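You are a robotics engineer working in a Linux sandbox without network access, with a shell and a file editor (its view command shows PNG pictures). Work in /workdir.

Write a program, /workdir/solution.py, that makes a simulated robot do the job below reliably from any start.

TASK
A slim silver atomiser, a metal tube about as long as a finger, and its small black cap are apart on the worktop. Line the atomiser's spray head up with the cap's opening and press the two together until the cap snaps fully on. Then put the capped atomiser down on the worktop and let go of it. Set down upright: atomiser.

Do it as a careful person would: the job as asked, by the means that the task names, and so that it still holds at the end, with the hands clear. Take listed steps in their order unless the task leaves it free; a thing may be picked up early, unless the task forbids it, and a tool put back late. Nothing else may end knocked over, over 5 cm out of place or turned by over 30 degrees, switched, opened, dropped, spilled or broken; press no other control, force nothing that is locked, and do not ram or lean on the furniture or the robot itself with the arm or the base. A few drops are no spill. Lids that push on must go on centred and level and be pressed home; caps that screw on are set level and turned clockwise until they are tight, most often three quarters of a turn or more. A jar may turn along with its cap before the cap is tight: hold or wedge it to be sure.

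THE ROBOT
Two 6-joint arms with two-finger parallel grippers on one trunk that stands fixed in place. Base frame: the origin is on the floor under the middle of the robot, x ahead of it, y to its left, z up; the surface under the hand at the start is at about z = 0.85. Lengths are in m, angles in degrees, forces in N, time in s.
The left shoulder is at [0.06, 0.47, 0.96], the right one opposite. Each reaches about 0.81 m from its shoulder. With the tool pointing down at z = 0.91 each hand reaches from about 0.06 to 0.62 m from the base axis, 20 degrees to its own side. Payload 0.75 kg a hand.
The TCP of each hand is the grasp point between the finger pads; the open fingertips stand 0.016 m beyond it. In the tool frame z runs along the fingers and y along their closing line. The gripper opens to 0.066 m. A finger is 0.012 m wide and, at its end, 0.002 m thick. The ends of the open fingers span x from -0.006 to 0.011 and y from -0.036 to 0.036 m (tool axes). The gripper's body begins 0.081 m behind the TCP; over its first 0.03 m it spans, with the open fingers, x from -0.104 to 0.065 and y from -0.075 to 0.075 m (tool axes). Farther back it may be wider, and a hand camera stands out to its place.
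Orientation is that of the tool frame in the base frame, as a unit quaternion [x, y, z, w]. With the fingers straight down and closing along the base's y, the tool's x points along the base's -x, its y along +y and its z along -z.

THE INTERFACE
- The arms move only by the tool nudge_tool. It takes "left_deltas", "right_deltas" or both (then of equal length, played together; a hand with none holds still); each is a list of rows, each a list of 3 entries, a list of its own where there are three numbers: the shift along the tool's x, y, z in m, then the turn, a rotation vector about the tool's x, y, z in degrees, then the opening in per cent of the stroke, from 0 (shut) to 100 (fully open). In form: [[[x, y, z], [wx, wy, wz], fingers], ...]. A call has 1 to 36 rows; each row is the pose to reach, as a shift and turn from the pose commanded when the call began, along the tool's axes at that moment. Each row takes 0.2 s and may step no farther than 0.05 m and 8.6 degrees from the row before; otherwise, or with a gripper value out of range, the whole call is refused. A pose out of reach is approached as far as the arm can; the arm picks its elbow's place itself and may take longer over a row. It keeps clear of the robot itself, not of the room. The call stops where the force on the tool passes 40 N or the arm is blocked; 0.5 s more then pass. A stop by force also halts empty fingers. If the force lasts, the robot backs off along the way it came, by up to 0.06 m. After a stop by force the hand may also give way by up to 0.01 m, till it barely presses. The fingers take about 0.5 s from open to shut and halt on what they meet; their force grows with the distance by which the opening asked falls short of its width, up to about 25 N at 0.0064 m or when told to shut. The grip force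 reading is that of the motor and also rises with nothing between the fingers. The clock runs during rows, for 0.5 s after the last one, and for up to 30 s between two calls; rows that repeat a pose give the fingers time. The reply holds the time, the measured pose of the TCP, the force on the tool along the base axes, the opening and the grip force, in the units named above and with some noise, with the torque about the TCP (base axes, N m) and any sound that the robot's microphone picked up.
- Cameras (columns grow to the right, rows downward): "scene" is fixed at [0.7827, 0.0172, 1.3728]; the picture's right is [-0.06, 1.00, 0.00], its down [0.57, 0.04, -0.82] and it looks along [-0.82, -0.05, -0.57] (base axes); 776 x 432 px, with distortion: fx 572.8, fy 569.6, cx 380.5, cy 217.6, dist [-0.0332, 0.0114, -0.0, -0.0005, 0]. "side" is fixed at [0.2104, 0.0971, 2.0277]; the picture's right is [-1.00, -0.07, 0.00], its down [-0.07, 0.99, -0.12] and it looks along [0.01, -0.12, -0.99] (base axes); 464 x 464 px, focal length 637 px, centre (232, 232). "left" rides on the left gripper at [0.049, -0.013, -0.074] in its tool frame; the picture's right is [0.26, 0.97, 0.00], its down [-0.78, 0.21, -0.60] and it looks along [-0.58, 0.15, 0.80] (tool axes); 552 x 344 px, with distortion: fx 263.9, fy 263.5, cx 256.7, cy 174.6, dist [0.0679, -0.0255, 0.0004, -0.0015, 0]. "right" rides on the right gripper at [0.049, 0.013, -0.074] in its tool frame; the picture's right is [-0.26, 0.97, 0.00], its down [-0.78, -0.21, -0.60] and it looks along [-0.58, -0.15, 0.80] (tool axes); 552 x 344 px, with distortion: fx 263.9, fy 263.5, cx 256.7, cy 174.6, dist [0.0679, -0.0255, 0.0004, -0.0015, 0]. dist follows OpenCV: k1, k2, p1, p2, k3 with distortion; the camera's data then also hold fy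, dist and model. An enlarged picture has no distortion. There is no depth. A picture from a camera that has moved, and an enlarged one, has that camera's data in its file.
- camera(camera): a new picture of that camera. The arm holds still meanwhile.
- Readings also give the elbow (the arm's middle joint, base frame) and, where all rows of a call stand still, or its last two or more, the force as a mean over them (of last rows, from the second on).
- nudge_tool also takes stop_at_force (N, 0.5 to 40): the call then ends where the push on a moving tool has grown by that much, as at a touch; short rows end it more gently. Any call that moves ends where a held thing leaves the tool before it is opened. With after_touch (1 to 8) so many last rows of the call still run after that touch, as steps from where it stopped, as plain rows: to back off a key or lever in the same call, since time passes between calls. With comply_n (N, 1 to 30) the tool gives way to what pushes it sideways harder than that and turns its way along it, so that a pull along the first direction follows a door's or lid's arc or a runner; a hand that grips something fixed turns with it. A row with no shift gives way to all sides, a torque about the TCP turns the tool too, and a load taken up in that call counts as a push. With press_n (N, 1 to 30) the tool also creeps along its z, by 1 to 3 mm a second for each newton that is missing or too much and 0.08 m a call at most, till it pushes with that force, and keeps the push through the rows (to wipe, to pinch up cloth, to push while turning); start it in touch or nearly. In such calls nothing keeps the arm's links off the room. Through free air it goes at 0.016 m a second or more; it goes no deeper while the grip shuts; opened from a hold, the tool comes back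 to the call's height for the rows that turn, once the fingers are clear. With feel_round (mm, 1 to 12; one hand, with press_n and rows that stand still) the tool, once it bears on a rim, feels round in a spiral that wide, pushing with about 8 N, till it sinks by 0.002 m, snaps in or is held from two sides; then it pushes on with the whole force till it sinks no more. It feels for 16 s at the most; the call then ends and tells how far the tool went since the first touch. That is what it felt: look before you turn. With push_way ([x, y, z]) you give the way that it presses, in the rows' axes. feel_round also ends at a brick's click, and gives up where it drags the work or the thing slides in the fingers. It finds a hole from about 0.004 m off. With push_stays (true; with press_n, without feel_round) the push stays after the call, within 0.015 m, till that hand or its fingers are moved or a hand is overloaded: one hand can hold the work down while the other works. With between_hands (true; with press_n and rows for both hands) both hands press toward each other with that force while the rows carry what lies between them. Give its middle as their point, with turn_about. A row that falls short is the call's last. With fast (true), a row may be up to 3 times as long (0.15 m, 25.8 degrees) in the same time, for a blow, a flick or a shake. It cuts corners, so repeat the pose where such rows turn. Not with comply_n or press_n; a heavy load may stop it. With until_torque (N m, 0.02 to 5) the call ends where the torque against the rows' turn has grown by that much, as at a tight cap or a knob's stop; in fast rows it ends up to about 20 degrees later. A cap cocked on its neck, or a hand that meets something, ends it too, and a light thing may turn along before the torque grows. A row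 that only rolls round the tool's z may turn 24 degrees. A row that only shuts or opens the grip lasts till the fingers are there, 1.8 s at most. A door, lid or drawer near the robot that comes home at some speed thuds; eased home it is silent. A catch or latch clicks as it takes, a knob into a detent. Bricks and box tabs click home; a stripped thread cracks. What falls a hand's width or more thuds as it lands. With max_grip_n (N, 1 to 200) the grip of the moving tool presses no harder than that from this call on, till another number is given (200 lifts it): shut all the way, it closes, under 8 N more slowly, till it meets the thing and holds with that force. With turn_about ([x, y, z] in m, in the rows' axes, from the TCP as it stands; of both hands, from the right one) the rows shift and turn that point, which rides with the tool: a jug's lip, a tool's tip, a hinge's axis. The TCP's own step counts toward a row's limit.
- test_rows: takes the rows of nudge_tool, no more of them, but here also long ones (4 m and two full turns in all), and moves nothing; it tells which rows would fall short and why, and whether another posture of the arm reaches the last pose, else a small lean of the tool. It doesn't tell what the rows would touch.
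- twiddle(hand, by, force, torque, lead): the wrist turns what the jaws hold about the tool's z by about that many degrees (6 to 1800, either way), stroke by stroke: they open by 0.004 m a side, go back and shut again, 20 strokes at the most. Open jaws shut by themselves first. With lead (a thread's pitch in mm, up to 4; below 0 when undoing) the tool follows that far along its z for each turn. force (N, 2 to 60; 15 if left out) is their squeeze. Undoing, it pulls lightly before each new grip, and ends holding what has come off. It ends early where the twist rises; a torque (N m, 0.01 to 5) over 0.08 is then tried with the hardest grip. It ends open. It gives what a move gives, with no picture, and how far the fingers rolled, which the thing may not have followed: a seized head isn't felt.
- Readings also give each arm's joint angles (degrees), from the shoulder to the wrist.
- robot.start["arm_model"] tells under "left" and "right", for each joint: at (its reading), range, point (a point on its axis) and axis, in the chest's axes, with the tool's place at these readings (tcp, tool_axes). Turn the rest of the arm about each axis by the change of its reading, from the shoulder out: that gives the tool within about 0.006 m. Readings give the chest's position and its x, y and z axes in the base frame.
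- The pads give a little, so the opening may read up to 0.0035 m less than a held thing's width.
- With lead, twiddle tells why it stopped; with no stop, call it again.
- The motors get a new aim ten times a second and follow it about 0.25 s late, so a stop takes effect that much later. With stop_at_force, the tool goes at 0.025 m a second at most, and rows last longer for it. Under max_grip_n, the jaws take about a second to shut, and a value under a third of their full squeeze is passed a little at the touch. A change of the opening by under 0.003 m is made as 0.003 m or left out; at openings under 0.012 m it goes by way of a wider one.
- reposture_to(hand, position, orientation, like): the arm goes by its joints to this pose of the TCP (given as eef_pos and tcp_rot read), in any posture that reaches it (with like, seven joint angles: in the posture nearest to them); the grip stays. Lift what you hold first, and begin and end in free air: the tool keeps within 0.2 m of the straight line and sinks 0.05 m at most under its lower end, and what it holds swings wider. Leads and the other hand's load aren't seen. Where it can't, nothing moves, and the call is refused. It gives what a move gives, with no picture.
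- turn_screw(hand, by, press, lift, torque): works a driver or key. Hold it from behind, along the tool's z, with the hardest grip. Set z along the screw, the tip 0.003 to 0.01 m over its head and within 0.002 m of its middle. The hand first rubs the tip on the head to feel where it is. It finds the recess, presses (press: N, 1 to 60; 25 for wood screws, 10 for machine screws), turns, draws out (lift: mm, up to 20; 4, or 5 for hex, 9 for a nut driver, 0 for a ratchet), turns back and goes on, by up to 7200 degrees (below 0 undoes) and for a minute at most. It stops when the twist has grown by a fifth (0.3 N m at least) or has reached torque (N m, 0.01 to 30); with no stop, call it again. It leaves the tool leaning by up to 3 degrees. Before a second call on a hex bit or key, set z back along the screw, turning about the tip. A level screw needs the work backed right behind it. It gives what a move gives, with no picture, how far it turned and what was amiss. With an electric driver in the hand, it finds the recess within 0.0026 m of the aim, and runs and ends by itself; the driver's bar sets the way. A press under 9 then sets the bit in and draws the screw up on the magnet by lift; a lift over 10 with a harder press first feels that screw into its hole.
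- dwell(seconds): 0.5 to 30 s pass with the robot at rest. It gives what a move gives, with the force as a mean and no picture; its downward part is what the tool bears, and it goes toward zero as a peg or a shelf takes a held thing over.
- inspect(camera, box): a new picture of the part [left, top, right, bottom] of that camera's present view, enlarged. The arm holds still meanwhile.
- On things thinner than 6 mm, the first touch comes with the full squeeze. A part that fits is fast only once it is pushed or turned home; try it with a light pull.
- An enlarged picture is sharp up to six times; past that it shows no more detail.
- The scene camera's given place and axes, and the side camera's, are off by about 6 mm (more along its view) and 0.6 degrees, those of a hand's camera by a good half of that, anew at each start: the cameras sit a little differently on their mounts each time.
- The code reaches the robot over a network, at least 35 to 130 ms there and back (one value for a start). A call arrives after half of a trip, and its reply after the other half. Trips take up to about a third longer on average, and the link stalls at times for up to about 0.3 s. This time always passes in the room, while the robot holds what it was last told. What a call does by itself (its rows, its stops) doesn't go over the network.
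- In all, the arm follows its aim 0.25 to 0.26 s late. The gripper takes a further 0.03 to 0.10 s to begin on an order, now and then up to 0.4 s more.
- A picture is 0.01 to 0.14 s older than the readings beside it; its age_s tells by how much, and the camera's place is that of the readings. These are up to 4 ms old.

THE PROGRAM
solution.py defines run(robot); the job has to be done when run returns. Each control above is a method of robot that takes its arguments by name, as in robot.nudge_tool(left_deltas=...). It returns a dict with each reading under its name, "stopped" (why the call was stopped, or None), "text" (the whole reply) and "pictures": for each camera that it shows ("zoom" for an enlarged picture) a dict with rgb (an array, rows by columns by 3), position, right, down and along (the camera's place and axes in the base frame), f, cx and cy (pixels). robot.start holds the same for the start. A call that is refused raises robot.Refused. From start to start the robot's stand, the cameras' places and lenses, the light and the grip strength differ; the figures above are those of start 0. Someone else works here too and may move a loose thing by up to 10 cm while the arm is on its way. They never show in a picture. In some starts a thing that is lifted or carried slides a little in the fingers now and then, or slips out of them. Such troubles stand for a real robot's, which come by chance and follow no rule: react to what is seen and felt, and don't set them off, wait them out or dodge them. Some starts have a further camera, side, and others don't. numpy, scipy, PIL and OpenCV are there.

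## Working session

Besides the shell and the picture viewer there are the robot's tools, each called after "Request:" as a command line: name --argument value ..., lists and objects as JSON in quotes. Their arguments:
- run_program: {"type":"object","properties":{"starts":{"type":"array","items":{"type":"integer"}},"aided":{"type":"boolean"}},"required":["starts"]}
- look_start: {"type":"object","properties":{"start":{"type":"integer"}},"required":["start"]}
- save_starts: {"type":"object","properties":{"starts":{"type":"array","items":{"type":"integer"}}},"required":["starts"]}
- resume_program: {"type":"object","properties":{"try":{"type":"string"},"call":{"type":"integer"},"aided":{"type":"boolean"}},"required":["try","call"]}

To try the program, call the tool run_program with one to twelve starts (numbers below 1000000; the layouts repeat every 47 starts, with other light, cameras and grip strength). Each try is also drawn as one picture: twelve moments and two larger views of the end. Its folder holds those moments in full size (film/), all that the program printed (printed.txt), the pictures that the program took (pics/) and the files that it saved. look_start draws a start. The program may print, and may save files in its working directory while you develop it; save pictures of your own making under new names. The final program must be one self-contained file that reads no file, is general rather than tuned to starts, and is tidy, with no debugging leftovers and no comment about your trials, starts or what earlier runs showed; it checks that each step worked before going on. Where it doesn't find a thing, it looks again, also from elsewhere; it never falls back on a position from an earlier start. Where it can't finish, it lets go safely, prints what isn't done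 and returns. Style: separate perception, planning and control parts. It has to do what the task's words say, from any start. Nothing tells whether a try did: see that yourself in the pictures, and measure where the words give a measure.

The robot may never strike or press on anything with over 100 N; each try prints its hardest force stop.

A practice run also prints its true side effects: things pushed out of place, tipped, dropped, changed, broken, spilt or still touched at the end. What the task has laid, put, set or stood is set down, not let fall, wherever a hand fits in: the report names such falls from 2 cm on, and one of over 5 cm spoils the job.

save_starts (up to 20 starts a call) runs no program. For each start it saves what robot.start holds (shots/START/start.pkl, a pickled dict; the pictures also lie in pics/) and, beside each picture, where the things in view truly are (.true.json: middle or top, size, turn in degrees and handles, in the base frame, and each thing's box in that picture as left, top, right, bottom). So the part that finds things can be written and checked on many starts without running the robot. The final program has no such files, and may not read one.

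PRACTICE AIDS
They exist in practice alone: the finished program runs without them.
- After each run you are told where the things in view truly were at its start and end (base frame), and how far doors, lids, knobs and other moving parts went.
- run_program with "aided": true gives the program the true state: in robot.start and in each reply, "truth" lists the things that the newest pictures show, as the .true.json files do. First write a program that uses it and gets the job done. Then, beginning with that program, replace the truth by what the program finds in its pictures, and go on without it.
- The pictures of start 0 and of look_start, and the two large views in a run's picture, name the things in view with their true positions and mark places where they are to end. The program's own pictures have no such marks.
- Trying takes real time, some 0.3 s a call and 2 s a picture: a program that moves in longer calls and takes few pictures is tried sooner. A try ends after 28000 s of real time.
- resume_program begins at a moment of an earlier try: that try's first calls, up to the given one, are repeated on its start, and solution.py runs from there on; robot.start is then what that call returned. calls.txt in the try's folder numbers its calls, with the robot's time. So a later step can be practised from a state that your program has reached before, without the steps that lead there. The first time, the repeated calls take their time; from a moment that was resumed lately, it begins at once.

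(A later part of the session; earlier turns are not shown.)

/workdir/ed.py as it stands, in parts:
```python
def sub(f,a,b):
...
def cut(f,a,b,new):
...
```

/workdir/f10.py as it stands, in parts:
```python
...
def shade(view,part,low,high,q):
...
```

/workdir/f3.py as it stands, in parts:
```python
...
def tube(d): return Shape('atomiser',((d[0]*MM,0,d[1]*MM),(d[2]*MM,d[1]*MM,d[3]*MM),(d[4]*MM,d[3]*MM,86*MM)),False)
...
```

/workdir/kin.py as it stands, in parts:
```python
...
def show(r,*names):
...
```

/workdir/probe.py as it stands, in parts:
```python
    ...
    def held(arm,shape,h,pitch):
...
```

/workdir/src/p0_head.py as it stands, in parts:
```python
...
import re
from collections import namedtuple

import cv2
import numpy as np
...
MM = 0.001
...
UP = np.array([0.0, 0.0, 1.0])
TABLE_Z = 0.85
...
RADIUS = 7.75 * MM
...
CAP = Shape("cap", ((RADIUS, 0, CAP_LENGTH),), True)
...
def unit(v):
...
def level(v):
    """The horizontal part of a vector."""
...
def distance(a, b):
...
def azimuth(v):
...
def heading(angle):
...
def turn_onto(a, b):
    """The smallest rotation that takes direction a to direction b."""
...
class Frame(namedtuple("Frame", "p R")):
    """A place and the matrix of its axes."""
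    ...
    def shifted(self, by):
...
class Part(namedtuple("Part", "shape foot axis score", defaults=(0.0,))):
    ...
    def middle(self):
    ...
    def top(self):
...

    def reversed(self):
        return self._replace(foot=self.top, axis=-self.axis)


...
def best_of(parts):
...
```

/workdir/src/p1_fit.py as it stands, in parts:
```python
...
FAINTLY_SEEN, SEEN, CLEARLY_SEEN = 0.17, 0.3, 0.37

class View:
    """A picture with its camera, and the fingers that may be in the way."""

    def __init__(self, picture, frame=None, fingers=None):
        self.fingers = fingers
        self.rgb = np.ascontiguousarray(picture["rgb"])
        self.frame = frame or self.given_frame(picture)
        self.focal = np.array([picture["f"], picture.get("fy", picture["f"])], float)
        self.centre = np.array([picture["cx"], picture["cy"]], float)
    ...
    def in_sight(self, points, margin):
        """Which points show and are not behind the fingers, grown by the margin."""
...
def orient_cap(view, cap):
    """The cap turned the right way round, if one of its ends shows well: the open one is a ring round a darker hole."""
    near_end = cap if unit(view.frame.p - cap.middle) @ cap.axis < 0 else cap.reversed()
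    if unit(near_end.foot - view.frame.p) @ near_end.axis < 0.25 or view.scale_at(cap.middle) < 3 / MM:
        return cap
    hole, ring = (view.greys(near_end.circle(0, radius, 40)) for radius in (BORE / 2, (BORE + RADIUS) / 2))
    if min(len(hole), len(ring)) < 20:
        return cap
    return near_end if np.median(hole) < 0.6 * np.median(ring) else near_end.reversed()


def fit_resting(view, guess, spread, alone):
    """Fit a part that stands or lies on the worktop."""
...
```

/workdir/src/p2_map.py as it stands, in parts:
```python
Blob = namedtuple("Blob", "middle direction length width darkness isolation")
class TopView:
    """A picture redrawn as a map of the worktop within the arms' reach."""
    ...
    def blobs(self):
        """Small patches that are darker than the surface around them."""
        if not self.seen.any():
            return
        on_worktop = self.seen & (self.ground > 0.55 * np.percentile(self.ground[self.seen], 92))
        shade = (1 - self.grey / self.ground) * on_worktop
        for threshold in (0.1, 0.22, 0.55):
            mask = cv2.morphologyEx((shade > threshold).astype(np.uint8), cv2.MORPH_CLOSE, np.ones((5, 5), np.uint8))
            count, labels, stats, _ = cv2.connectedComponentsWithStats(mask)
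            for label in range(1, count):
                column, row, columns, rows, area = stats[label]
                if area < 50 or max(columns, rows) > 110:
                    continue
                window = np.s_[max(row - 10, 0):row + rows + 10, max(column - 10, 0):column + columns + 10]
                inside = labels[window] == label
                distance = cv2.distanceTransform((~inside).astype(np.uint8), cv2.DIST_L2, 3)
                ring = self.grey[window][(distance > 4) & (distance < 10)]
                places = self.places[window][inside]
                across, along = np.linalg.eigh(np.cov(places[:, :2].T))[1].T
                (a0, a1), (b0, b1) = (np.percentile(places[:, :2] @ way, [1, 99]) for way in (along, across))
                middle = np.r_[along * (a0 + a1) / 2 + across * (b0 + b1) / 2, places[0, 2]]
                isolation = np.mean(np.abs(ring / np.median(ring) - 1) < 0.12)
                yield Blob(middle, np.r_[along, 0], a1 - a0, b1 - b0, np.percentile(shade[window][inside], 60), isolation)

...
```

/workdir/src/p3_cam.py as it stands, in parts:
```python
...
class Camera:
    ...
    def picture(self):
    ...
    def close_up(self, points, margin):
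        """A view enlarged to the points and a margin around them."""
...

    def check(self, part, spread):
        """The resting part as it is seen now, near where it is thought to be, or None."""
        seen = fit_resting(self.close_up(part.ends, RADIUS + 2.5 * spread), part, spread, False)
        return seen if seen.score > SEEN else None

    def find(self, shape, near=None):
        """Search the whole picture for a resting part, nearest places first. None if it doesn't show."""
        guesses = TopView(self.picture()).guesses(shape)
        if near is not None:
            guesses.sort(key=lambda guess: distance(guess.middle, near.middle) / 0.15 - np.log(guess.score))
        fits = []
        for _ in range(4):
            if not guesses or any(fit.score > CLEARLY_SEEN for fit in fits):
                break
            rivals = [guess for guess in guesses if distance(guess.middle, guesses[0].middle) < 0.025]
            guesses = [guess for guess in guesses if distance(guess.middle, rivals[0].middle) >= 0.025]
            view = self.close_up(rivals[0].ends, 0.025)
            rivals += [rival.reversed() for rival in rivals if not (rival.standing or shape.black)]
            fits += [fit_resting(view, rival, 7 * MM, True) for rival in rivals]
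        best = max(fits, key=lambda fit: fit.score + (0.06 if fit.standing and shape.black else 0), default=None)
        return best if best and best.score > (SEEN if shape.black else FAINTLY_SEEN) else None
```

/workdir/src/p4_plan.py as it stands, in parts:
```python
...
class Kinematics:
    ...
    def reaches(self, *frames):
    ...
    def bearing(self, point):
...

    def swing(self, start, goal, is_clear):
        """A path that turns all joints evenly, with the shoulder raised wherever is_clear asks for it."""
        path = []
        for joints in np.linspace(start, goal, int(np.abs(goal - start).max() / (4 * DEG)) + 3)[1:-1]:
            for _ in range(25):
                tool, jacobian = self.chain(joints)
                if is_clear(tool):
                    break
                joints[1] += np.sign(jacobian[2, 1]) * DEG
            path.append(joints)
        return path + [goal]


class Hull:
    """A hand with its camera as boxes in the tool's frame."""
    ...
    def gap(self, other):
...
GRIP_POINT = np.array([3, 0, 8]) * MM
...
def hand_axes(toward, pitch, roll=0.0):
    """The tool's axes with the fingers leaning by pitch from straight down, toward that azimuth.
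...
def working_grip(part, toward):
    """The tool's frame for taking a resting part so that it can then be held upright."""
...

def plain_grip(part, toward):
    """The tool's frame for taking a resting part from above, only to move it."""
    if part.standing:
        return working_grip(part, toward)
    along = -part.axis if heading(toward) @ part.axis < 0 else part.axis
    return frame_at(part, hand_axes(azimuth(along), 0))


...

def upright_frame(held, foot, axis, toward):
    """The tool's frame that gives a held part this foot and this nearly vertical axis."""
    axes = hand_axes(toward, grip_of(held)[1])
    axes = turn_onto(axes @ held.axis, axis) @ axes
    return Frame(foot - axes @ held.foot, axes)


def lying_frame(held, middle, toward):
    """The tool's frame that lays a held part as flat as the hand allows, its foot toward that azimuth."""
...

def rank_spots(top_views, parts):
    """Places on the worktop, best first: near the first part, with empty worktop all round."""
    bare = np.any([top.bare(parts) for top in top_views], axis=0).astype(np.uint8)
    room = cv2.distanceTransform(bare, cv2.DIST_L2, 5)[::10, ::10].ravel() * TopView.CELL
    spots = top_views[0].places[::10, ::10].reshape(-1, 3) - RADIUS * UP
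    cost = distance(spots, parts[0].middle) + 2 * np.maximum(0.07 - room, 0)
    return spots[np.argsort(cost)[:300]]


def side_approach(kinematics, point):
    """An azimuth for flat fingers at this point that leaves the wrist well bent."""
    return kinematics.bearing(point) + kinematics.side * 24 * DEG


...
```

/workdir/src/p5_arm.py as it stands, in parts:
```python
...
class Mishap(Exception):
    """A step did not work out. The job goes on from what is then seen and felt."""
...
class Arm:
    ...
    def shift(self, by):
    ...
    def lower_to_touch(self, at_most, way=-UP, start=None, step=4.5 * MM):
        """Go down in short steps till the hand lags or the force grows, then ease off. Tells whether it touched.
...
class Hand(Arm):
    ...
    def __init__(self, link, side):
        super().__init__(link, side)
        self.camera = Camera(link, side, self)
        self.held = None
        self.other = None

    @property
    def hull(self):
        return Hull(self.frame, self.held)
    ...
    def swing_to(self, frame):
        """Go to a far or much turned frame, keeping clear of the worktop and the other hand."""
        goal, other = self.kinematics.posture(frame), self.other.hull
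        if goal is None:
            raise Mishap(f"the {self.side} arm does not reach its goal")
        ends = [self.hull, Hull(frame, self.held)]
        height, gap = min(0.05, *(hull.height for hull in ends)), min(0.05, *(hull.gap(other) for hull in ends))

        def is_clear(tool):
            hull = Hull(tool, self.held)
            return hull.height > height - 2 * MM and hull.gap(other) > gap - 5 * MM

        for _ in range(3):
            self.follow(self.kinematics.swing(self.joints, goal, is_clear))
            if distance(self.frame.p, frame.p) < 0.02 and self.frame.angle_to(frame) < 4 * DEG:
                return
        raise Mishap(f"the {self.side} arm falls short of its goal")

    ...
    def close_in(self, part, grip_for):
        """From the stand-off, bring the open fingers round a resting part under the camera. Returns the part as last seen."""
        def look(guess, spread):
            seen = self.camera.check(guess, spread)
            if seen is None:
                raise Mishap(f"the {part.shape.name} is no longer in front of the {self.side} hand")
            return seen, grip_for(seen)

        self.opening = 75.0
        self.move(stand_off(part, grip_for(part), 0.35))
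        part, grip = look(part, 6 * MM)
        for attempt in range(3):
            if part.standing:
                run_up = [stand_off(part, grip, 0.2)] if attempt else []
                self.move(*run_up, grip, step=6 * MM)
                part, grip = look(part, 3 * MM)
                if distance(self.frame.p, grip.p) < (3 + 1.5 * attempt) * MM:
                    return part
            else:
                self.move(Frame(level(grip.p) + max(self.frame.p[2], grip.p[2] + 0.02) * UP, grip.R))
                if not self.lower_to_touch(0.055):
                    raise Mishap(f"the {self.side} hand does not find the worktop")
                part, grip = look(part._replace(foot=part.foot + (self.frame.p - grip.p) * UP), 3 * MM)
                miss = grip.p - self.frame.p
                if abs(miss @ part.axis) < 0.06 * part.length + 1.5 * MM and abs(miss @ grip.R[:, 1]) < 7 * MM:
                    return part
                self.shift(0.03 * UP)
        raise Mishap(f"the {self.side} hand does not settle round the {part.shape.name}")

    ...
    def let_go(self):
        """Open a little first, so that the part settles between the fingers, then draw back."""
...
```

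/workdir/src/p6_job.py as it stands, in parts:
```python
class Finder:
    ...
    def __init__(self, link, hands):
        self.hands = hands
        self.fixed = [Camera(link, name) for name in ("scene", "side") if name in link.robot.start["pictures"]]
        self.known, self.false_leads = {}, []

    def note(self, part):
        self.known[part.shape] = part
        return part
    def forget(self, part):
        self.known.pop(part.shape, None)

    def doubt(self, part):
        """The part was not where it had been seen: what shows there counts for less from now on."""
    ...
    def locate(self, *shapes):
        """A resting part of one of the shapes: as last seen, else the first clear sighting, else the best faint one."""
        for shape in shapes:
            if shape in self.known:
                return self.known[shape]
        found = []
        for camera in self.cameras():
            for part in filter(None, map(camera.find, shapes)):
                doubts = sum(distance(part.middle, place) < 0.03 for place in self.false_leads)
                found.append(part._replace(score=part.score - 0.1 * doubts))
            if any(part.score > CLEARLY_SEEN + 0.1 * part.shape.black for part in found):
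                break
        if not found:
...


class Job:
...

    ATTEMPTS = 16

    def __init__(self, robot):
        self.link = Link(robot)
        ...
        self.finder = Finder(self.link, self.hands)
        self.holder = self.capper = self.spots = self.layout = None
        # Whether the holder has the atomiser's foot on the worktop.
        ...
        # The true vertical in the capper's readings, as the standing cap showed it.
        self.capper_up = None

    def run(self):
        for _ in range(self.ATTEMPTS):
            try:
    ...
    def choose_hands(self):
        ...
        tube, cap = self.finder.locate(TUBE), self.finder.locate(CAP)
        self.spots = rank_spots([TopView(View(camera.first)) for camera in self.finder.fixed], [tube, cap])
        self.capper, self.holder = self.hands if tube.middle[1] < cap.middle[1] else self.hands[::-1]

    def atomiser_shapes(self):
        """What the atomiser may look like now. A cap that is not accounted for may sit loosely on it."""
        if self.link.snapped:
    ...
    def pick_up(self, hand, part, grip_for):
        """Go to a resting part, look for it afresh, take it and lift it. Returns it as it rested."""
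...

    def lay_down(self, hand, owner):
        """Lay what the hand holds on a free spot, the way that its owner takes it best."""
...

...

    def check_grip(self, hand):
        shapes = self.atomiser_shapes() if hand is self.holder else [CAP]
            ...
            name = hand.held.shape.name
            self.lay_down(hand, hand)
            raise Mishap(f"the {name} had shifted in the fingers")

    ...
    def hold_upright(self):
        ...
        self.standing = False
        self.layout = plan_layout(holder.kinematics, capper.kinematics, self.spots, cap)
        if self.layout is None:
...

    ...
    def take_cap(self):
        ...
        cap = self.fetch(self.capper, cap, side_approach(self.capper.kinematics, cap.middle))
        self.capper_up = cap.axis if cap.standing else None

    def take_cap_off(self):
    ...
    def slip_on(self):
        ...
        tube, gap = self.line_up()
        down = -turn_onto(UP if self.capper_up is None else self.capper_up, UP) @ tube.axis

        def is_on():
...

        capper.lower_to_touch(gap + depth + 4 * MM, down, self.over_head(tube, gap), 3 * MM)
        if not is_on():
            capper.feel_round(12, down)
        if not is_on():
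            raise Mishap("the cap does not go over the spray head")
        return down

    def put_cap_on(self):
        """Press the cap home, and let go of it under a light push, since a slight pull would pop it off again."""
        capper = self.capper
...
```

```bash
cd /workdir && python - <<'E'
from ed import *
sub('p1_fit.py','np.median(hole) < 0.6 * np.median(ring)','np.median(hole) + 2 < 0.45 * np.median(ring)')
sub('p2_map.py','''                yield Blob(middle, np.r_[along, 0], a1 - a0, b1 - b0, np.percentile(shade[window][inside], 60), isolation)''',
'''                if self.view.in_sight(middle[None], MM)[0]:
                    yield Blob(middle, np.r_[along, 0], a1 - a0, b1 - b0, np.percentile(shade[window][inside], 60), isolation)''')
cut('p3_cam.py','    def check(self',None,'''    def check(self, part, spread):
        """The resting part as it is seen now, near where it is thought to be, or None."""
        view = self.close_up(part.ends, RADIUS + 2.5 * spread)
        seen = fit_resting(view, part, spread, alone=False)
        if seen.score < SEEN:
            return None
        return orient_cap(view, seen) if part.shape is CAP else seen

    def find(self, shape, earlier=None):
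        """Search the whole picture for a resting part, first near where it was earlier. None if it doesn't show."""
        guesses = TopView(self.picture()).guesses(shape)
        if earlier:
            guesses.sort(key=lambda guess: distance(guess.middle, earlier.middle) / 0.15 - np.log(guess.score))
        found = []
        for _ in range(4):
            if not guesses or any(map(is_clear, found)):
                break
            place = guesses[0].middle
            rivals = [guess for guess in guesses if distance(guess.middle, place) < 0.025]
            guesses = [guess for guess in guesses if distance(guess.middle, place) >= 0.025]
            found.append(self.decide(rivals, earlier))
        found = [part for part in found if part.score > (CLEARLY_SEEN if shape is CAP else FAINTLY_SEEN)]
        return best_of(found) if found else None

    def decide(self, rivals, earlier):
        """The best of several poses for one blob, by an enlarged picture."""
        view = self.close_up(rivals[0].ends, 0.025)
        if rivals[0].shape is not CAP:
            rivals = rivals + [rival.reversed() for rival in rivals if not rival.standing]
            return best_of(fit_resting(view, rival, 7 * MM, alone=True) for rival in rivals)
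        fits = [fit_resting(view, rival, 7 * MM, alone=True) for rival in rivals]
        cap = max(fits, key=lambda fit: fit.score + 0.06 * fit.standing)
        if earlier and not cap.standing and cap.axis @ earlier.axis < 0:
            cap = cap.reversed()
        return orient_cap(view, cap)
''')
sub('p1_fit.py','''class View:''','''def is_clear(part):
    """Whether a part found in a search can hardly be something else. Black things show sharper edges."""
    return part.score > SEEN + 0.12 * part.shape.black


class View:''')
cut('p4_plan.py','def plain_grip','def upright_frame','''def plain_grip(part, toward, lean):
    """The tool's frame for taking a resting part only to move it. The camera then sees the near end of a lying one."""
    if part.standing:
        return working_grip(part if part.axis[2] > 0 else part.reversed(), toward)
    axes = hand_axes(azimuth(nearest_way(part, toward)), lean)
    return Frame(part.middle - axes @ GRIP_POINT, axes)


def nearest_way(part, toward):
    """Of the two ways along a part, the one nearer to that azimuth."""
    return part.axis if heading(toward) @ part.axis > 0 else -part.axis


def plan_plain_grip(kinematics, part):
    """The azimuth and the least lean of a plain grip that the arm reaches, or None."""
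    if part.standing:
        toward = side_approach(kinematics, part.middle)
    else:
        toward = azimuth(nearest_way(part, kinematics.bearing(part.middle)))
    ways = ((toward, lean) for lean in np.radians([0, 25, 45]))
    return next((way for way in ways if can_take(kinematics, part, plain_grip(part, *way))), None)


def stand_off(part, grip, share=1.0):
    """Where a hand looks at a resting part before it closes in, or a share of the way back to there."""
    camera_uppermost = grip.R[2, 0] > 0.1
    return grip.shifted(share * (0.085 * UP + 0.01 * grip.R[:, 0] if camera_uppermost else -0.09 * grip.R[:, 2]))


def can_take(kinematics, part, grip):
    """Whether the arm reaches the grip and its approach, with the hand's body above and on the arm's side of the part."""
    fingers = grip.R[:, 2]
    from_own_side = fingers[2] < -0.3 and fingers @ heading(kinematics.bearing(part.middle)) > -0.01
    return from_own_side and kinematics.reaches(grip.shifted(-0.015 * UP), stand_off(part, grip))


''')
cut('p4_plan.py','def rank_spots','def side_approach','''def plan_laying(kinematics, held, taker, spots, obstacle):
    """A frame above one of the spots for laying a held part down, if possible the way that the taker needs it, or None."""
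    for aside in np.radians([35, 0, 90, -60, 180]):
        frames = (lying_frame(held, spot + 0.045 * UP, taker.bearing(spot) + taker.side * aside) for spot in spots[::3])
        for frame in islice((frame for frame in frames if Hull(frame, held).gap(obstacle) > 0.05), 10):
            if kinematics.reaches(frame):
                return frame
    return None


def rank_spots(top_views, parts):
    """For each part, places on the worktop, best first: near that part, with empty worktop all round."""
    bare = np.any([top.bare(parts) for top in top_views], axis=0).astype(np.uint8)
    room = cv2.distanceTransform(bare, cv2.DIST_L2, 5)[::10, ::10].ravel() * TopView.CELL
    spots = top_views[0].places[::10, ::10].reshape(-1, 3) - RADIUS * UP
    return [spots[np.argsort(distance(spots, part.middle) + 2 * np.maximum(0.07 - room, 0))[:300]] for part in parts]


''')
sub('p0_head.py','from collections import namedtuple\n','from collections import namedtuple\nfrom itertools import islice\n')
sub('p5_arm.py','''        self.other = None
''','''        self.other = None
        # Free places on the worktop for this hand's part, best first.
        self.spots = None
''')
sub('p5_arm.py','''        def is_clear(tool):''','''        def keeps_clear(tool):''')
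sub('p5_arm.py','goal, is_clear))','goal, keeps_clear))')
sub('p4_plan.py','def swing(self, start, goal, is_clear)','def swing(self, start, goal, keeps_clear)')
sub('p4_plan.py','wherever is_clear asks','wherever keeps_clear asks')
sub('p4_plan.py','if is_clear(tool)','if keeps_clear(tool)')
sub('p6_job.py','if any(part.score > CLEARLY_SEEN + 0.1 * part.shape.black for part in found):','if any(map(is_clear, found)):')
sub('p6_job.py','ATTEMPTS = 16','ATTEMPTS = 24')
sub('p6_job.py','self.holder = self.capper = self.spots = self.layout = None','self.holder = self.capper = self.layout = None')
sub('p6_job.py','''        self.spots = rank_spots([TopView(View(camera.first)) for camera in self.finder.fixed], [tube, cap])
        self.capper, self.holder = self.hands if tube.middle[1] < cap.middle[1] else self.hands[::-1]
''','''        self.capper, self.holder = self.hands if tube.middle[1] < cap.middle[1] else self.hands[::-1]
        top_views = [TopView(View(camera.first)) for camera in self.finder.fixed]
        self.holder.spots, self.capper.spots = rank_spots(top_views, [tube, cap])
''')
sub('p6_job.py','capper.kinematics, self.spots, cap)','capper.kinematics, holder.spots, cap)')
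sub('p6_job.py','''        self.known, self.false_leads = {}, []
''','''        self.known, self.false_leads = {}, []
        # The shapes of the known parts that a hand has laid down, and whose way round is certain.
        self.laid = set()
''')
sub('p6_job.py','''        self.known.pop(part.shape, None)
''','''        self.known.pop(part.shape, None)
        self.laid.discard(part.shape)
''')
cut('p6_job.py','    def lay_down','    def check_grip','''    def lay_down(self, hand):
        """Lay what the hand holds on a free spot, the way that it is best taken again."""
        taker = self.capper if hand.held.shape is CAP else self.holder
        others = list(self.finder.known.values()) + ([hand.other.load] if hand.other.held else [])
        spots = [spot for spot in taker.spots if all(distance(level(part.middle), level(spot)) > 0.1 for part in others)]
        frame = plan_laying(hand.kinematics, hand.held, taker.kinematics, spots, hand.other.hull)
        if frame:
            hand.shift(max(0.04 - hand.hull.height, 0) * UP)
            hand.swing_to(frame)
        hand.lower_to_touch(hand.hull.height + 0.03)
        part = hand.load
        hand.let_go()
        if frame:
            self.finder.laid.add(self.finder.note(part.laid_flat()).shape)

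    def fetch(self, hand, part, toward):
        """Take a part in the working grip. One that lies awkwardly for that is laid anew first, by either hand.

        So is a cap that is found on its side: that shows which of its ends is open.
        """
        way_known = part.shape is not CAP or part.standing or CAP in self.finder.laid
        if way_known and can_take(hand.kinematics, part, working_grip(part, toward)):
            return self.pick_up(hand, part, lambda seen: working_grip(seen, toward))
        for helper in (hand, hand.other):
            way = plan_plain_grip(helper.kinematics, part)
            if way:
                if helper.held:
                    self.lay_down(helper)
                self.pick_up(helper, part, lambda seen: plain_grip(seen, *way))
                self.lay_down(helper)
                raise Mishap(f"the {part.shape.name} had to be laid anew")
        self.finder.doubt(part)
        raise Mishap(f"the {part.shape.name} is out of reach")

''')
sub('p6_job.py','self.lay_down(hand, hand)','self.lay_down(hand)')
sub('p6_job.py','self.lay_down(hand, hand)','self.lay_down(hand)')
sub('p0_head.py','''    def reversed(self):''','''    def laid_flat(self):
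        axis = unit(level(self.axis))
        return self._replace(foot=level(self.middle) + (TABLE_Z + RADIUS) * UP - self.length / 2 * axis, axis=axis)

    def reversed(self):''')
sub('p6_job.py','''        self.capper_up = cap.axis if cap.standing else None
''','''        if cap.standing:
            self.capper_up = cap.axis
''')
sub('p6_job.py','''        down = -turn_onto(UP if self.capper_up is None else self.capper_up, UP) @ tube.axis
''','''        down = -UP if self.capper_up is None else -turn_onto(self.capper_up, UP) @ tube.axis
''')
sub('p6_job.py','''        if not is_on():
            raise Mishap("the cap does not go over the spray head")
''','''        if not is_on():
            self.misses += 1
            if self.misses % 2 == 0:
                capper.shift(0.04 * UP)
                self.lay_down(capper)
                self.finder.laid.discard(CAP)
            raise Mishap("the cap does not go over the spray head")
''')
sub('p6_job.py','''        self.capper_up = None
''','''        self.capper_up = None
        # How often the cap has not gone on. Every second time it is laid down, looked at and taken afresh.
        self.misses = 0
''')
sub('p5_arm.py','''                part, grip = look(part._replace(foot=part.foot + (self.frame.p - grip.p) * UP), 3 * MM)''','''                part, grip = look(part._replace(foot=part.foot + (self.frame.p - grip.p) * UP / 2), 4 * MM)''')
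E
./mk.sh; cat > sm.sh <<'E'
#!/bin/bash
# summary of a batch
for d in /workdir/runs/$1_*; do echo "== $(basename $d) $(tail -1 $d/printed.txt | cut -c1-50) $(grep -o "heard: [a-z, ]*" $d/trace.txt | cut -c8- | tr '\n' ' ') feel:$(grep -c feel_round $d/trace.txt) last: $(grep fused $d/trace.txt | tail -1 | cut -c12-) n=$(grep -c fused $d/trace.txt)"; done
E
chmod +x sm.sh
```

```text
1700 solution.py
```

Request:
run_program --starts '[22,23,24,25,26,27,28,29,30,31,32,33]' --aided true

```text
start 22: the program ran to its end; ended at 167 s after 112 calls; force stops 0; side effects: none; picture: runs/023_start22/film.png
truly, at the start (base frame, m): atomiser middle [0.367, -0.05, 0.858], turned -90.0 degrees; worktop top [0.63, -0.17, 0.85], turned -90.0 degrees; atomiser cap middle [0.4, 0.08, 0.862], turned -90.0 degrees; cereal bowl middle [0.61, 0.22, 0.884], turned -90.0 degrees; slice of bread middle [0.629, 0.02, 0.863]; side plate middle [0.63, 0.02, 0.86], turned -90.0 degrees; sponge middle [0.58, 0.38, 0.866]; kitchen scale tare button middle [0.554, -0.255, 0.869], slid to -0.0 (shut 0.0, open 0.002); top left drawer middle [0.492, 0.278, 0.689], slid to 0.0 (shut 0.0, open 0.4); dish brush middle [0.735, 0.24, 0.87], turned -87.0 degrees
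truly, at the end (base frame, m): atomiser middle [0.377, -0.043, 0.893], turned -175.0 degrees; worktop top [0.63, -0.17, 0.85], turned -90.0 degrees; atomiser cap middle [0.377, -0.043, 0.929], turned -101.0 degrees; tumbler middle [0.565, -0.39, 0.896], turned -90.0 degrees; sponge middle [0.58, 0.38, 0.866]; cereal bowl middle [0.61, 0.22, 0.884], turned -90.0 degrees; kitchen scale middle [0.64, -0.2, 0.859], turned -90.0 degrees; top left drawer middle [0.492, 0.278, 0.689], slid to 0.0 (shut 0.0, open 0.4); top right drawer middle [0.492, -0.168, 0.689], slid to 0.0 (shut 0.0, open 0.4); mug middle [0.575, -0.56, 0.897], turned -110.0 degrees
truly, parts that move: kitchen scale tare button slides from 0 (shut) to 2 (open) mm: -0 at the start, -0 to -0 on the way, -0 at the end; top left drawer slides from 0 (shut) to 400 (open) mm: 0 at the start, 0 to 0 on the way, 0 at the end; top right drawer slides from 0 (shut) to 400 (open) mm: 0 at the start, 0 to 0 on the way, 0 at the end; middle right drawer slides from 0 (shut) to 400 (open) mm: 0 at the start, 0 to 0 on the way, 0 at the end
The atomiser is capped and stands on the worktop. [112]
calls 112 pics 35 cpu 18 t 167.1

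start 23: the program ran to its end; ended at 171 s after 115 calls; force stops 0; side effects: none; picture: runs/023_start23/film.png
truly, at the start (base frame, m): atomiser middle [0.367, -0.1, 0.858], turned -90.0 degrees; worktop top [0.63, -0.22, 0.85], turned -90.0 degrees; atomiser cap middle [0.4, 0.03, 0.862], turned -90.0 degrees; cereal bowl middle [0.61, 0.17, 0.884], turned -90.0 degrees; kitchen scale tare button middle [0.554, -0.305, 0.869], slid to -0.0 (shut 0.0, open 0.002); sponge middle [0.58, 0.33, 0.866]; slice of bread middle [0.629, -0.03, 0.863]; top left drawer middle [0.492, 0.228, 0.689], slid to 0.0 (shut 0.0, open 0.4); side plate middle [0.63, -0.03, 0.86], turned -90.0 degrees; kitchen scale middle [0.64, -0.25, 0.859], turned -90.0 degrees; tumbler middle [0.565, -0.44, 0.896], turned -90.0 degrees; top right drawer middle [0.492, -0.218, 0.689], slid to 0.0 (shut 0.0, open 0.4); dish brush middle [0.735, 0.19, 0.87], turned -87.0 degrees
truly, at the end (base frame, m): atomiser middle [0.379, -0.1, 0.893], turned 178.0 degrees; worktop top [0.63, -0.22, 0.85], turned -90.0 degrees; atomiser cap middle [0.379, -0.1, 0.929], turned -97.0 degrees; sponge middle [0.58, 0.33, 0.866]; tumbler middle [0.565, -0.44, 0.896], turned -90.0 degrees; cereal bowl middle [0.61, 0.17, 0.884], turned -90.0 degrees; kitchen scale middle [0.64, -0.25, 0.859], turned -90.0 degrees; top right drawer middle [0.492, -0.218, 0.689], slid to 0.0 (shut 0.0, open 0.4); top left drawer middle [0.492, 0.228, 0.689], slid to 0.0 (shut 0.0, open 0.4)
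truly, parts that move: kitchen scale tare button slides from 0 (shut) to 2 (open) mm: -0 at the start, -0 to -0 on the way, -0 at the end; top left drawer slides from 0 (shut) to 400 (open) mm: 0 at the start, 0 to 0 on the way, 0 at the end; top right drawer slides from 0 (shut) to 400 (open) mm: 0 at the start, 0 to 0 on the way, 0 at the end; toaster cancel button slides from 0 (shut) to 2 (open) mm: -0 at the start, -0 to -0 on the way, -0 at the end; middle right drawer slides from 0 (shut) to 400 (open) mm: 0 at the start, 0 to 0 on the way, 0 at the end
The atomiser is capped and stands on the worktop. [115]
calls 115 pics 36 cpu 19 t 170.8

start 24: the program ran to its end; ended at 171 s after 114 calls; force stops 0; side effects: none; picture: runs/023_start24/film.png
truly, at the start (base frame, m): atomiser middle [0.417, -0.05, 0.858], turned -90.0 degrees; worktop top [0.68, -0.17, 0.85], turned -90.0 degrees; atomiser cap middle [0.45, 0.08, 0.862], turned -90.0 degrees; kitchen scale tare button middle [0.604, -0.255, 0.869], slid to -0.0 (shut 0.0, open 0.002); cereal bowl middle [0.66, 0.22, 0.884], turned -90.0 degrees; top right drawer middle [0.542, -0.168, 0.689], slid to 0.0 (shut 0.0, open 0.4); tumbler middle [0.615, -0.39, 0.896], turned -90.0 degrees; kitchen scale middle [0.69, -0.2, 0.859], turned -90.0 degrees; sponge middle [0.63, 0.38, 0.866]; slice of bread middle [0.679, 0.02, 0.863]; side plate middle [0.68, 0.02, 0.86], turned -90.0 degrees; top left drawer middle [0.542, 0.278, 0.689], slid to 0.0 (shut 0.0, open 0.4)
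truly, at the end (base frame, m): atomiser middle [0.423, -0.06, 0.893], turned -173.0 degrees; worktop top [0.68, -0.17, 0.85], turned -90.0 degrees; atomiser cap middle [0.423, -0.06, 0.929], turned -103.0 degrees; kitchen scale tare button middle [0.604, -0.255, 0.869], slid to -0.0 (shut 0.0, open 0.002); tumbler middle [0.615, -0.39, 0.896], turned -90.0 degrees; sponge middle [0.63, 0.38, 0.866]; cereal bowl middle [0.66, 0.22, 0.884], turned -90.0 degrees
truly, parts that move: kitchen scale tare button slides from 0 (shut) to 2 (open) mm: -0 at the start, -0 to -0 on the way, -0 at the end; top right drawer slides from 0 (shut) to 400 (open) mm: 0 at the start, 0 to 0 on the way, 0 at the end; top left drawer slides from 0 (shut) to 400 (open) mm: 0 at the start, 0 to 0 on the way, 0 at the end; middle right drawer slides from 0 (shut) to 400 (open) mm: 0 at the start, 0 to 0 on the way, 0 at the end; toaster cancel button slides from 0 (shut) to 2 (open) mm: -0 at the start, -0 to -0 on the way, -0 at the end
The atomiser is capped and stands on the worktop. [114]
calls 114 pics 35 cpu 20 t 171.3

start 25: the program ran to its end; ended at 170 s after 109 calls; force stops 0; side effects: none; picture: runs/023_start25/film.png
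truly, at the start (base frame, m): atomiser middle [0.417, 0.0, 0.858], turned -90.0 degrees; worktop top [0.68, -0.12, 0.85], turned -90.0 degrees; atomiser cap middle [0.45, 0.13, 0.862], turned -90.0 degrees; kitchen scale tare button middle [0.604, -0.205, 0.869], slid to -0.0 (shut 0.0, open 0.002); cereal bowl middle [0.66, 0.27, 0.884], turned -90.0 degrees
truly, at the end (base frame, m): atomiser middle [0.411, 0.022, 0.893], turned -169.0 degrees; worktop top [0.68, -0.12, 0.85], turned -90.0 degrees; atomiser cap middle [0.411, 0.022, 0.929], turned -104.0 degrees; kitchen scale tare button middle [0.604, -0.205, 0.869], slid to -0.0 (shut 0.0, open 0.002); tumbler middle [0.615, -0.34, 0.896], turned -90.0 degrees; cereal bowl middle [0.66, 0.27, 0.884], turned -90.0 degrees; mug middle [0.625, -0.51, 0.897], turned -110.0 degrees
truly, parts that move: kitchen scale tare button slides from 0 (shut) to 2 (open) mm: -0 at the start, -0 to -0 on the way, -0 at the end; top right drawer slides from 0 (shut) to 400 (open) mm: 0 at the start, 0 to 0 on the way, 0 at the end; top left drawer slides from 0 (shut) to 400 (open) mm: 0 at the start, 0 to 0 on the way, 0 at the end; middle right drawer slides from 0 (shut) to 400 (open) mm: 0 at the start, 0 to 0 on the way, 0 at the end
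The atomiser is capped and stands on the worktop. [109]
calls 109 pics 35 cpu 20 t 169.6

start 26: the program ran to its end; ended at 199 s after 125 calls; force stops 0; side effects: none; picture: runs/023_start26/film.png
truly, at the start (base frame, m): atomiser middle [0.367, -0.05, 0.858], turned -90.0 degrees; worktop top [0.63, -0.17, 0.85], turned -90.0 degrees; atomiser cap middle [0.4, 0.08, 0.862], turned -90.0 degrees; cereal bowl middle [0.61, 0.22, 0.884], turned -90.0 degrees; kitchen scale tare button middle [0.554, -0.255, 0.869], slid to -0.0 (shut 0.0, open 0.002); sponge middle [0.58, 0.38, 0.866]; slice of bread middle [0.629, 0.019, 0.863]; side plate middle [0.63, 0.02, 0.86], turned -90.0 degrees; kitchen scale middle [0.64, -0.2, 0.859], turned -90.0 degrees; top left drawer middle [0.492, 0.278, 0.689], slid to 0.0 (shut 0.0, open 0.4); top right drawer middle [0.492, -0.168, 0.689], slid to 0.0 (shut 0.0, open 0.4); tumbler middle [0.565, -0.39, 0.896], turned -90.0 degrees; dish brush middle [0.735, 0.24, 0.87], turned -87.0 degrees
truly, at the end (base frame, m): atomiser middle [0.398, -0.065, 0.893], turned -108.0 degrees; worktop top [0.63, -0.17, 0.85], turned -90.0 degrees; atomiser cap middle [0.398, -0.065, 0.929], turned -99.0 degrees; kitchen scale tare button middle [0.554, -0.255, 0.869], slid to -0.0 (shut 0.0, open 0.002); tumbler middle [0.565, -0.39, 0.896], turned -90.0 degrees; sponge middle [0.58, 0.38, 0.866]; cereal bowl middle [0.61, 0.22, 0.884], turned -90.0 degrees; kitchen scale middle [0.64, -0.2, 0.859], turned -90.0 degrees; top left drawer middle [0.492, 0.278, 0.689], slid to 0.0 (shut 0.0, open 0.4); top right drawer middle [0.492, -0.168, 0.689], slid to 0.0 (shut 0.0, open 0.4); mug middle [0.575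, -0.56, 0.897], turned -110.0 degrees
truly, parts that move: kitchen scale tare button slides from 0 (shut) to 2 (open) mm: -0 at the start, -0 to -0 on the way, -0 at the end; top left drawer slides from 0 (shut) to 400 (open) mm: 0 at the start, 0 to 0 on the way, 0 at the end; top right drawer slides from 0 (shut) to 400 (open) mm: 0 at the start, 0 to 0 on the way, 0 at the end; toaster cancel button slides from 0 (shut) to 2 (open) mm: -0 at the start, -0 to -0 on the way, -0 at the end; middle right drawer slides from 0 (shut) to 400 (open) mm: 0 at the start, 0 to 0 on the way, 0 at the end; toaster browning dial turns from 0 (shut) to 250 (open) degrees: 100 at the start, 100 to 100 on the way, 100 at the end
Starting over: the atomiser is no longer in front of the right hand. [16]
The atomiser is capped and stands on the worktop. [125]
calls 125 pics 50 cpu 37 t 198.6

start 27: the program ran to its end; ended at 181 s after 116 calls; force stops 0; side effects: none; picture: runs/023_start27/film.png
truly, at the start (base frame, m): atomiser middle [0.367, -0.1, 0.858], turned -90.0 degrees; worktop top [0.63, -0.22, 0.85], turned -90.0 degrees; atomiser cap middle [0.4, 0.03, 0.862], turned -90.0 degrees; cereal bowl middle [0.61, 0.17, 0.884], turned -90.0 degrees; kitchen scale tare button middle [0.554, -0.305, 0.869], slid to -0.0 (shut 0.0, open 0.002); sponge middle [0.58, 0.33, 0.866]; slice of bread middle [0.629, -0.031, 0.863]; side plate middle [0.63, -0.03, 0.86], turned -90.0 degrees; kitchen scale middle [0.64, -0.25, 0.859], turned -90.0 degrees; top left drawer middle [0.492, 0.228, 0.689], slid to 0.0 (shut 0.0, open 0.4); top right drawer middle [0.492, -0.218, 0.689], slid to 0.0 (shut 0.0, open 0.4); tumbler middle [0.565, -0.44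, 0.896], turned -90.0 degrees; dish brush middle [0.735, 0.19, 0.87], turned -87.0 degrees
truly, at the end (base frame, m): atomiser middle [0.375, -0.102, 0.893], turned -171.0 degrees; worktop top [0.63, -0.22, 0.85], turned -90.0 degrees; atomiser cap middle [0.375, -0.102, 0.929], turned -104.0 degrees; kitchen scale tare button middle [0.554, -0.305, 0.869], slid to -0.0 (shut 0.0, open 0.002); tumbler middle [0.565, -0.44, 0.896], turned -90.0 degrees; cereal bowl middle [0.61, 0.17, 0.884], turned -90.0 degrees; kitchen scale middle [0.64, -0.25, 0.859], turned -90.0 degrees; top left drawer middle [0.492, 0.228, 0.689], slid to 0.0 (shut 0.0, open 0.4); top right drawer middle [0.492, -0.218, 0.689], slid to 0.0 (shut 0.0, open 0.4)
truly, parts that move: kitchen scale tare button slides from 0 (shut) to 2 (open) mm: -0 at the start, -0 to -0 on the way, -0 at the end; top left drawer slides from 0 (shut) to 400 (open) mm: 0 at the start, 0 to 0 on the way, 0 at the end; top right drawer slides from 0 (shut) to 400 (open) mm: 0 at the start, 0 to 0 on the way, 0 at the end; middle right drawer slides from 0 (shut) to 400 (open) mm: 0 at the start, 0 to 0 on the way, 0 at the end
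The atomiser is capped and stands on the worktop. [116]
calls 116 pics 38 cpu 22 t 181.3

start 28: the program ran to its end; ended at 176 s after 112 calls; force stops 0; side effects: none; picture: runs/023_start28/film.png
truly, at the start (base frame, m): atomiser middle [0.417, 0.0, 0.858], turned -90.0 degrees; worktop top [0.68, -0.12, 0.85], turned -90.0 degrees; atomiser cap middle [0.45, 0.13, 0.862], turned -90.0 degrees; kitchen scale tare button middle [0.604, -0.205, 0.869], slid to -0.0 (shut 0.0, open 0.002); cereal bowl middle [0.66, 0.27, 0.884], turned -90.0 degrees; slice of bread middle [0.679, 0.069, 0.863]; side plate middle [0.68, 0.07, 0.86], turned -90.0 degrees; tumbler middle [0.615, -0.34, 0.896], turned -90.0 degrees; kitchen scale middle [0.69, -0.15, 0.859], turned -90.0 degrees; sponge middle [0.63, 0.43, 0.866]; top right drawer middle [0.542, -0.118, 0.689], slid to 0.0 (shut 0.0, open 0.4); top left drawer middle [0.542, 0.328, 0.689], slid to 0.0 (shut 0.0, open 0.4)
truly, at the end (base frame, m): atomiser middle [0.431, -0.004, 0.893], turned -171.0 degrees; worktop top [0.68, -0.12, 0.85], turned -90.0 degrees; atomiser cap middle [0.431, -0.004, 0.929], turned -102.0 degrees; kitchen scale tare button middle [0.604, -0.205, 0.869], slid to -0.0 (shut 0.0, open 0.002); tumbler middle [0.615, -0.34, 0.896], turned -90.0 degrees; cereal bowl middle [0.66, 0.27, 0.884], turned -90.0 degrees; mug middle [0.625, -0.51, 0.897], turned -110.0 degrees
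truly, parts that move: kitchen scale tare button slides from 0 (shut) to 2 (open) mm: -0 at the start, -0 to -0 on the way, -0 at the end; top right drawer slides from 0 (shut) to 400 (open) mm: 0 at the start, 0 to 0 on the way, 0 at the end; top left drawer slides from 0 (shut) to 400 (open) mm: 0 at the start, 0 to 0 on the way, 0 at the end; toaster cancel button slides from 0 (shut) to 2 (open) mm: -0 at the start, -0 to -0 on the way, -0 at the end
The atomiser is capped and stands on the worktop. [112]
calls 112 pics 39 cpu 25 t 175.6

start 29: the program ran to its end; ended at 173 s after 106 calls; force stops 0; side effects: none; picture: runs/023_start29/film.png
truly, at the start (base frame, m): atomiser middle [0.367, -0.05, 0.858], turned -90.0 degrees; worktop top [0.63, -0.17, 0.85], turned -90.0 degrees; atomiser cap middle [0.4, 0.08, 0.862], turned -90.0 degrees; cereal bowl middle [0.61, 0.22, 0.884], turned -90.0 degrees; kitchen scale tare button middle [0.554, -0.255, 0.869], slid to -0.0 (shut 0.0, open 0.002); sponge middle [0.58, 0.38, 0.866]; slice of bread middle [0.629, 0.019, 0.863]; side plate middle [0.63, 0.02, 0.86], turned -90.0 degrees; top left drawer middle [0.492, 0.278, 0.689], slid to 0.0 (shut 0.0, open 0.4); kitchen scale middle [0.64, -0.2, 0.859], turned -90.0 degrees; top right drawer middle [0.492, -0.168, 0.689], slid to 0.0 (shut 0.0, open 0.4)
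truly, at the end (base frame, m): atomiser middle [0.356, -0.042, 0.893], turned -173.0 degrees; worktop top [0.63, -0.17, 0.85], turned -90.0 degrees; atomiser cap middle [0.356, -0.042, 0.929], turned -101.0 degrees; kitchen scale tare button middle [0.554, -0.255, 0.869], slid to -0.0 (shut 0.0, open 0.002); tumbler middle [0.565, -0.39, 0.896], turned -90.0 degrees; cereal bowl middle [0.61, 0.22, 0.884], turned -90.0 degrees; kitchen scale middle [0.64, -0.2, 0.859], turned -90.0 degrees; top left drawer middle [0.492, 0.278, 0.689], slid to 0.0 (shut 0.0, open 0.4); top right drawer middle [0.492, -0.168, 0.689], slid to 0.0 (shut 0.0, open 0.4); mug middle [0.575, -0.56, 0.897], turned -110.0 degrees
truly, parts that move: kitchen scale tare button slides from 0 (shut) to 2 (open) mm: -0 at the start, -0 to -0 on the way, -0 at the end; top left drawer slides from 0 (shut) to 400 (open) mm: 0 at the start, 0 to 0 on the way, 0 at the end; top right drawer slides from 0 (shut) to 400 (open) mm: 0 at the start, 0 to 0 on the way, 0 at the end; middle right drawer slides from 0 (shut) to 400 (open) mm: 0 at the start, 0 to 0 on the way, 0 at the end
The atomiser is capped and stands on the worktop. [106]
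calls 106 pics 31 cpu 19 t 172.9

start 30: the program ran to its end; ended at 168 s after 110 calls; force stops 0; side effects: none; picture: runs/023_start30/film.png
truly, at the start (base frame, m): atomiser middle [0.367, -0.1, 0.858], turned -90.0 degrees; worktop top [0.63, -0.22, 0.85], turned -90.0 degrees; atomiser cap middle [0.4, 0.03, 0.862], turned -90.0 degrees; cereal bowl middle [0.61, 0.17, 0.884], turned -90.0 degrees; sponge middle [0.58, 0.33, 0.866]; slice of bread middle [0.629, -0.03, 0.863]; side plate middle [0.63, -0.03, 0.86], turned -90.0 degrees; top left drawer middle [0.492, 0.228, 0.689], slid to 0.0 (shut 0.0, open 0.4); kitchen scale tare button middle [0.554, -0.305, 0.869], slid to -0.0 (shut 0.0, open 0.002); dish brush middle [0.735, 0.19, 0.87], turned -87.0 degrees
truly, at the end (base frame, m): atomiser middle [0.371, -0.106, 0.893], turned 178.0 degrees; atomiser cap middle [0.371, -0.106, 0.929], turned -102.0 degrees; kitchen scale tare button middle [0.554, -0.305, 0.869], slid to -0.0 (shut 0.0, open 0.002); sponge middle [0.58, 0.33, 0.866]; tumbler middle [0.565, -0.44, 0.896], turned -90.0 degrees; cereal bowl middle [0.61, 0.17, 0.884], turned -90.0 degrees; kitchen scale middle [0.64, -0.25, 0.859], turned -90.0 degrees; top right drawer middle [0.492, -0.218, 0.689], slid to 0.0 (shut 0.0, open 0.4); top left drawer middle [0.492, 0.228, 0.689], slid to 0.0 (shut 0.0, open 0.4)
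truly, parts that move: top left drawer slides from 0 (shut) to 400 (open) mm: 0 at the start, 0 to 0 on the way, 0 at the end; kitchen scale tare button slides from 0 (shut) to 2 (open) mm: -0 at the start, -0 to -0 on the way, -0 at the end; top right drawer slides from 0 (shut) to 400 (open) mm: 0 at the start, 0 to 0 on the way, 0 at the end
The atomiser is capped and stands on the worktop. [110]
calls 110 pics 35 cpu 19 t 168.2

start 31: the program ran to its end; ended at 187 s after 121 calls; force stops 0; side effects: none; picture: runs/023_start31/film.png
truly, at the start (base frame, m): atomiser middle [0.417, 0.0, 0.858], turned -90.0 degrees; worktop top [0.68, -0.12, 0.85], turned -90.0 degrees; atomiser cap middle [0.45, 0.13, 0.862], turned -90.0 degrees; kitchen scale tare button middle [0.604, -0.205, 0.869], slid to -0.0 (shut 0.0, open 0.002); cereal bowl middle [0.66, 0.27, 0.884], turned -90.0 degrees; kitchen scale middle [0.69, -0.15, 0.859], turned -90.0 degrees; top right drawer middle [0.542, -0.118, 0.689], slid to 0.0 (shut 0.0, open 0.4); sponge middle [0.63, 0.43, 0.866]; tumbler middle [0.615, -0.34, 0.896], turned -90.0 degrees; slice of bread middle [0.679, 0.07, 0.863]; side plate middle [0.68, 0.07, 0.86], turned -90.0 degrees; top left drawer middle [0.542, 0.328, 0.689], slid to 0.0 (shut 0.0, open 0.4)
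truly, at the end (base frame, m): atomiser middle [0.427, 0.005, 0.893], turned -159.0 degrees; worktop top [0.68, -0.12, 0.85], turned -90.0 degrees; atomiser cap middle [0.427, 0.005, 0.929], turned -106.0 degrees; kitchen scale tare button middle [0.604, -0.205, 0.869], slid to -0.0 (shut 0.0, open 0.002); tumbler middle [0.615, -0.34, 0.896], turned -90.0 degrees; cereal bowl middle [0.66, 0.27, 0.884], turned -90.0 degrees; sponge middle [0.63, 0.43, 0.866]; mug middle [0.625, -0.51, 0.897], turned -110.0 degrees; top left drawer middle [0.542, 0.328, 0.689], slid to 0.0 (shut 0.0, open 0.4)
truly, parts that move: kitchen scale tare button slides from 0 (shut) to 2 (open) mm: -0 at the start, -0 to -0 on the way, -0 at the end; top right drawer slides from 0 (shut) to 400 (open) mm: 0 at the start, 0 to 0 on the way, 0 at the end; top left drawer slides from 0 (shut) to 400 (open) mm: 0 at the start, 0 to 0 on the way, 0 at the end; toaster cancel button slides from 0 (shut) to 2 (open) mm: -0 at the start, -0 to -0 on the way, -0 at the end; middle right drawer slides from 0 (shut) to 400 (open) mm: 0 at the start, 0 to 0 on the way, 0 at the end
The atomiser is capped and stands on the worktop. [121]
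calls 121 pics 37 cpu 22 t 187.4

start 32: the program ran to its end; ended at 188 s after 121 calls; force stops 0; side effects: none; picture: runs/023_start32/film.png
truly, at the start (base frame, m): atomiser middle [0.367, -0.05, 0.858], turned -90.0 degrees; worktop top [0.63, -0.17, 0.85], turned -90.0 degrees; atomiser cap middle [0.4, 0.08, 0.862], turned -90.0 degrees; kitchen scale tare button middle [0.554, -0.255, 0.869], slid to -0.0 (shut 0.0, open 0.002); cereal bowl middle [0.61, 0.22, 0.884], turned -90.0 degrees; sponge middle [0.58, 0.38, 0.866]; kitchen scale middle [0.64, -0.2, 0.859], turned -90.0 degrees; slice of bread middle [0.629, 0.02, 0.863]; side plate middle [0.63, 0.02, 0.86], turned -90.0 degrees; top right drawer middle [0.492, -0.168, 0.689], slid to 0.0 (shut 0.0, open 0.4); tumbler middle [0.565, -0.39, 0.896], turned -90.0 degrees; top left drawer middle [0.492, 0.278, 0.689], slid to 0.0 (shut 0.0, open 0.4); dish brush middle [0.735, 0.24, 0.87], turned -87.0 degrees
truly, at the end (base frame, m): atomiser middle [0.373, -0.055, 0.893], turned 47.0 degrees; worktop top [0.63, -0.17, 0.85], turned -90.0 degrees; atomiser cap middle [0.373, -0.055, 0.929], turned -105.0 degrees; kitchen scale tare button middle [0.554, -0.255, 0.869], slid to -0.0 (shut 0.0, open 0.002); tumbler middle [0.565, -0.39, 0.896], turned -90.0 degrees; sponge middle [0.58, 0.38, 0.866]; cereal bowl middle [0.61, 0.22, 0.884], turned -90.0 degrees; kitchen scale middle [0.64, -0.2, 0.859], turned -90.0 degrees; top left drawer middle [0.492, 0.278, 0.689], slid to 0.0 (shut 0.0, open 0.4); top right drawer middle [0.492, -0.168, 0.689], slid to 0.0 (shut 0.0, open 0.4); mug middle [0.575, -0.56, 0.897], turned -110.0 degrees; toaster cancel button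 middle [0.675, -0.39, 0.888], slid to -0.0 (shut 0.0, open 0.002)
truly, parts that move: kitchen scale tare button slides from 0 (shut) to 2 (open) mm: -0 at the start, -0 to -0 on the way, -0 at the end; top right drawer slides from 0 (shut) to 400 (open) mm: 0 at the start, 0 to 0 on the way, 0 at the end; top left drawer slides from 0 (shut) to 400 (open) mm: 0 at the start, 0 to 0 on the way, 0 at the end; toaster cancel button slides from 0 (shut) to 2 (open) mm: -0 at the start, -0 to -0 on the way, -0 at the end; toaster browning dial turns from 0 (shut) to 250 (open) degrees: 100 at the start, 100 to 100 on the way, 100 at the end; middle right drawer slides from 0 (shut) to 400 (open) mm: 0 at the start, 0 to 0 on the way, 0 at the end
Starting over: the atomiser is no longer in front of the right hand. [11]
The atomiser is capped and stands on the worktop. [121]
calls 121 pics 44 cpu 28 t 187.7

start 33: the program ran to its end; ended at 247 s after 168 calls; force stops 0; side effects: none; picture: runs/023_start33/film.png
truly, at the start (base frame, m): atomiser middle [0.367, -0.1, 0.858], turned -90.0 degrees; worktop top [0.63, -0.22, 0.85], turned -90.0 degrees; atomiser cap middle [0.4, 0.03, 0.862], turned -90.0 degrees; kitchen scale tare button middle [0.554, -0.305, 0.869], slid to -0.0 (shut 0.0, open 0.002); tumbler middle [0.565, -0.44, 0.896], turned -90.0 degrees; kitchen scale middle [0.64, -0.25, 0.859], turned -90.0 degrees; cereal bowl middle [0.61, 0.17, 0.884], turned -90.0 degrees; slice of bread middle [0.629, -0.031, 0.863]; side plate middle [0.63, -0.03, 0.86], turned -90.0 degrees; toaster cancel button middle [0.675, -0.44, 0.888], slid to -0.0 (shut 0.0, open 0.002); sponge middle [0.58, 0.33, 0.866]; top right drawer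 middle [0.492, -0.218, 0.689], slid to 0.0 (shut 0.0, open 0.4); top left drawer middle [0.492, 0.228, 0.689], slid to 0.0 (shut 0.0, open 0.4); mug middle [0.575, -0.61, 0.897], turned -110.0 degrees; dish brush middle [0.735, 0.19, 0.87], turned -87.0 degrees
truly, at the end (base frame, m): atomiser middle [0.406, -0.104, 0.893], turned 120.0 degrees; atomiser cap middle [0.406, -0.104, 0.929], turned -102.0 degrees; sponge middle [0.58, 0.33, 0.866]; tumbler middle [0.565, -0.44, 0.896], turned -90.0 degrees; cereal bowl middle [0.61, 0.17, 0.884], turned -90.0 degrees; kitchen scale middle [0.64, -0.25, 0.859], turned -90.0 degrees; top left drawer middle [0.492, 0.228, 0.689], slid to 0.0 (shut 0.0, open 0.4); top right drawer middle [0.492, -0.218, 0.689], slid to 0.0 (shut 0.0, open 0.4)
truly, parts that move: kitchen scale tare button slides from 0 (shut) to 2 (open) mm: -0 at the start, -0 to -0 on the way, -0 at the end; toaster cancel button slides from 0 (shut) to 2 (open) mm: -0 at the start, -0 to -0 on the way, -0 at the end; top right drawer slides from 0 (shut) to 400 (open) mm: 0 at the start, 0 to 0 on the way, 0 at the end; top left drawer slides from 0 (shut) to 400 (open) mm: 0 at the start, 0 to 0 on the way, 0 at the end; middle right drawer slides from 0 (shut) to 400 (open) mm: 0 at the start, 0 to 0 on the way, 0 at the end
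Starting over: the atomiser is no longer in front of the right hand. [11]
The atomiser is capped and stands on the worktop. [168]
calls 168 pics 82 cpu 62 t 247.4
```

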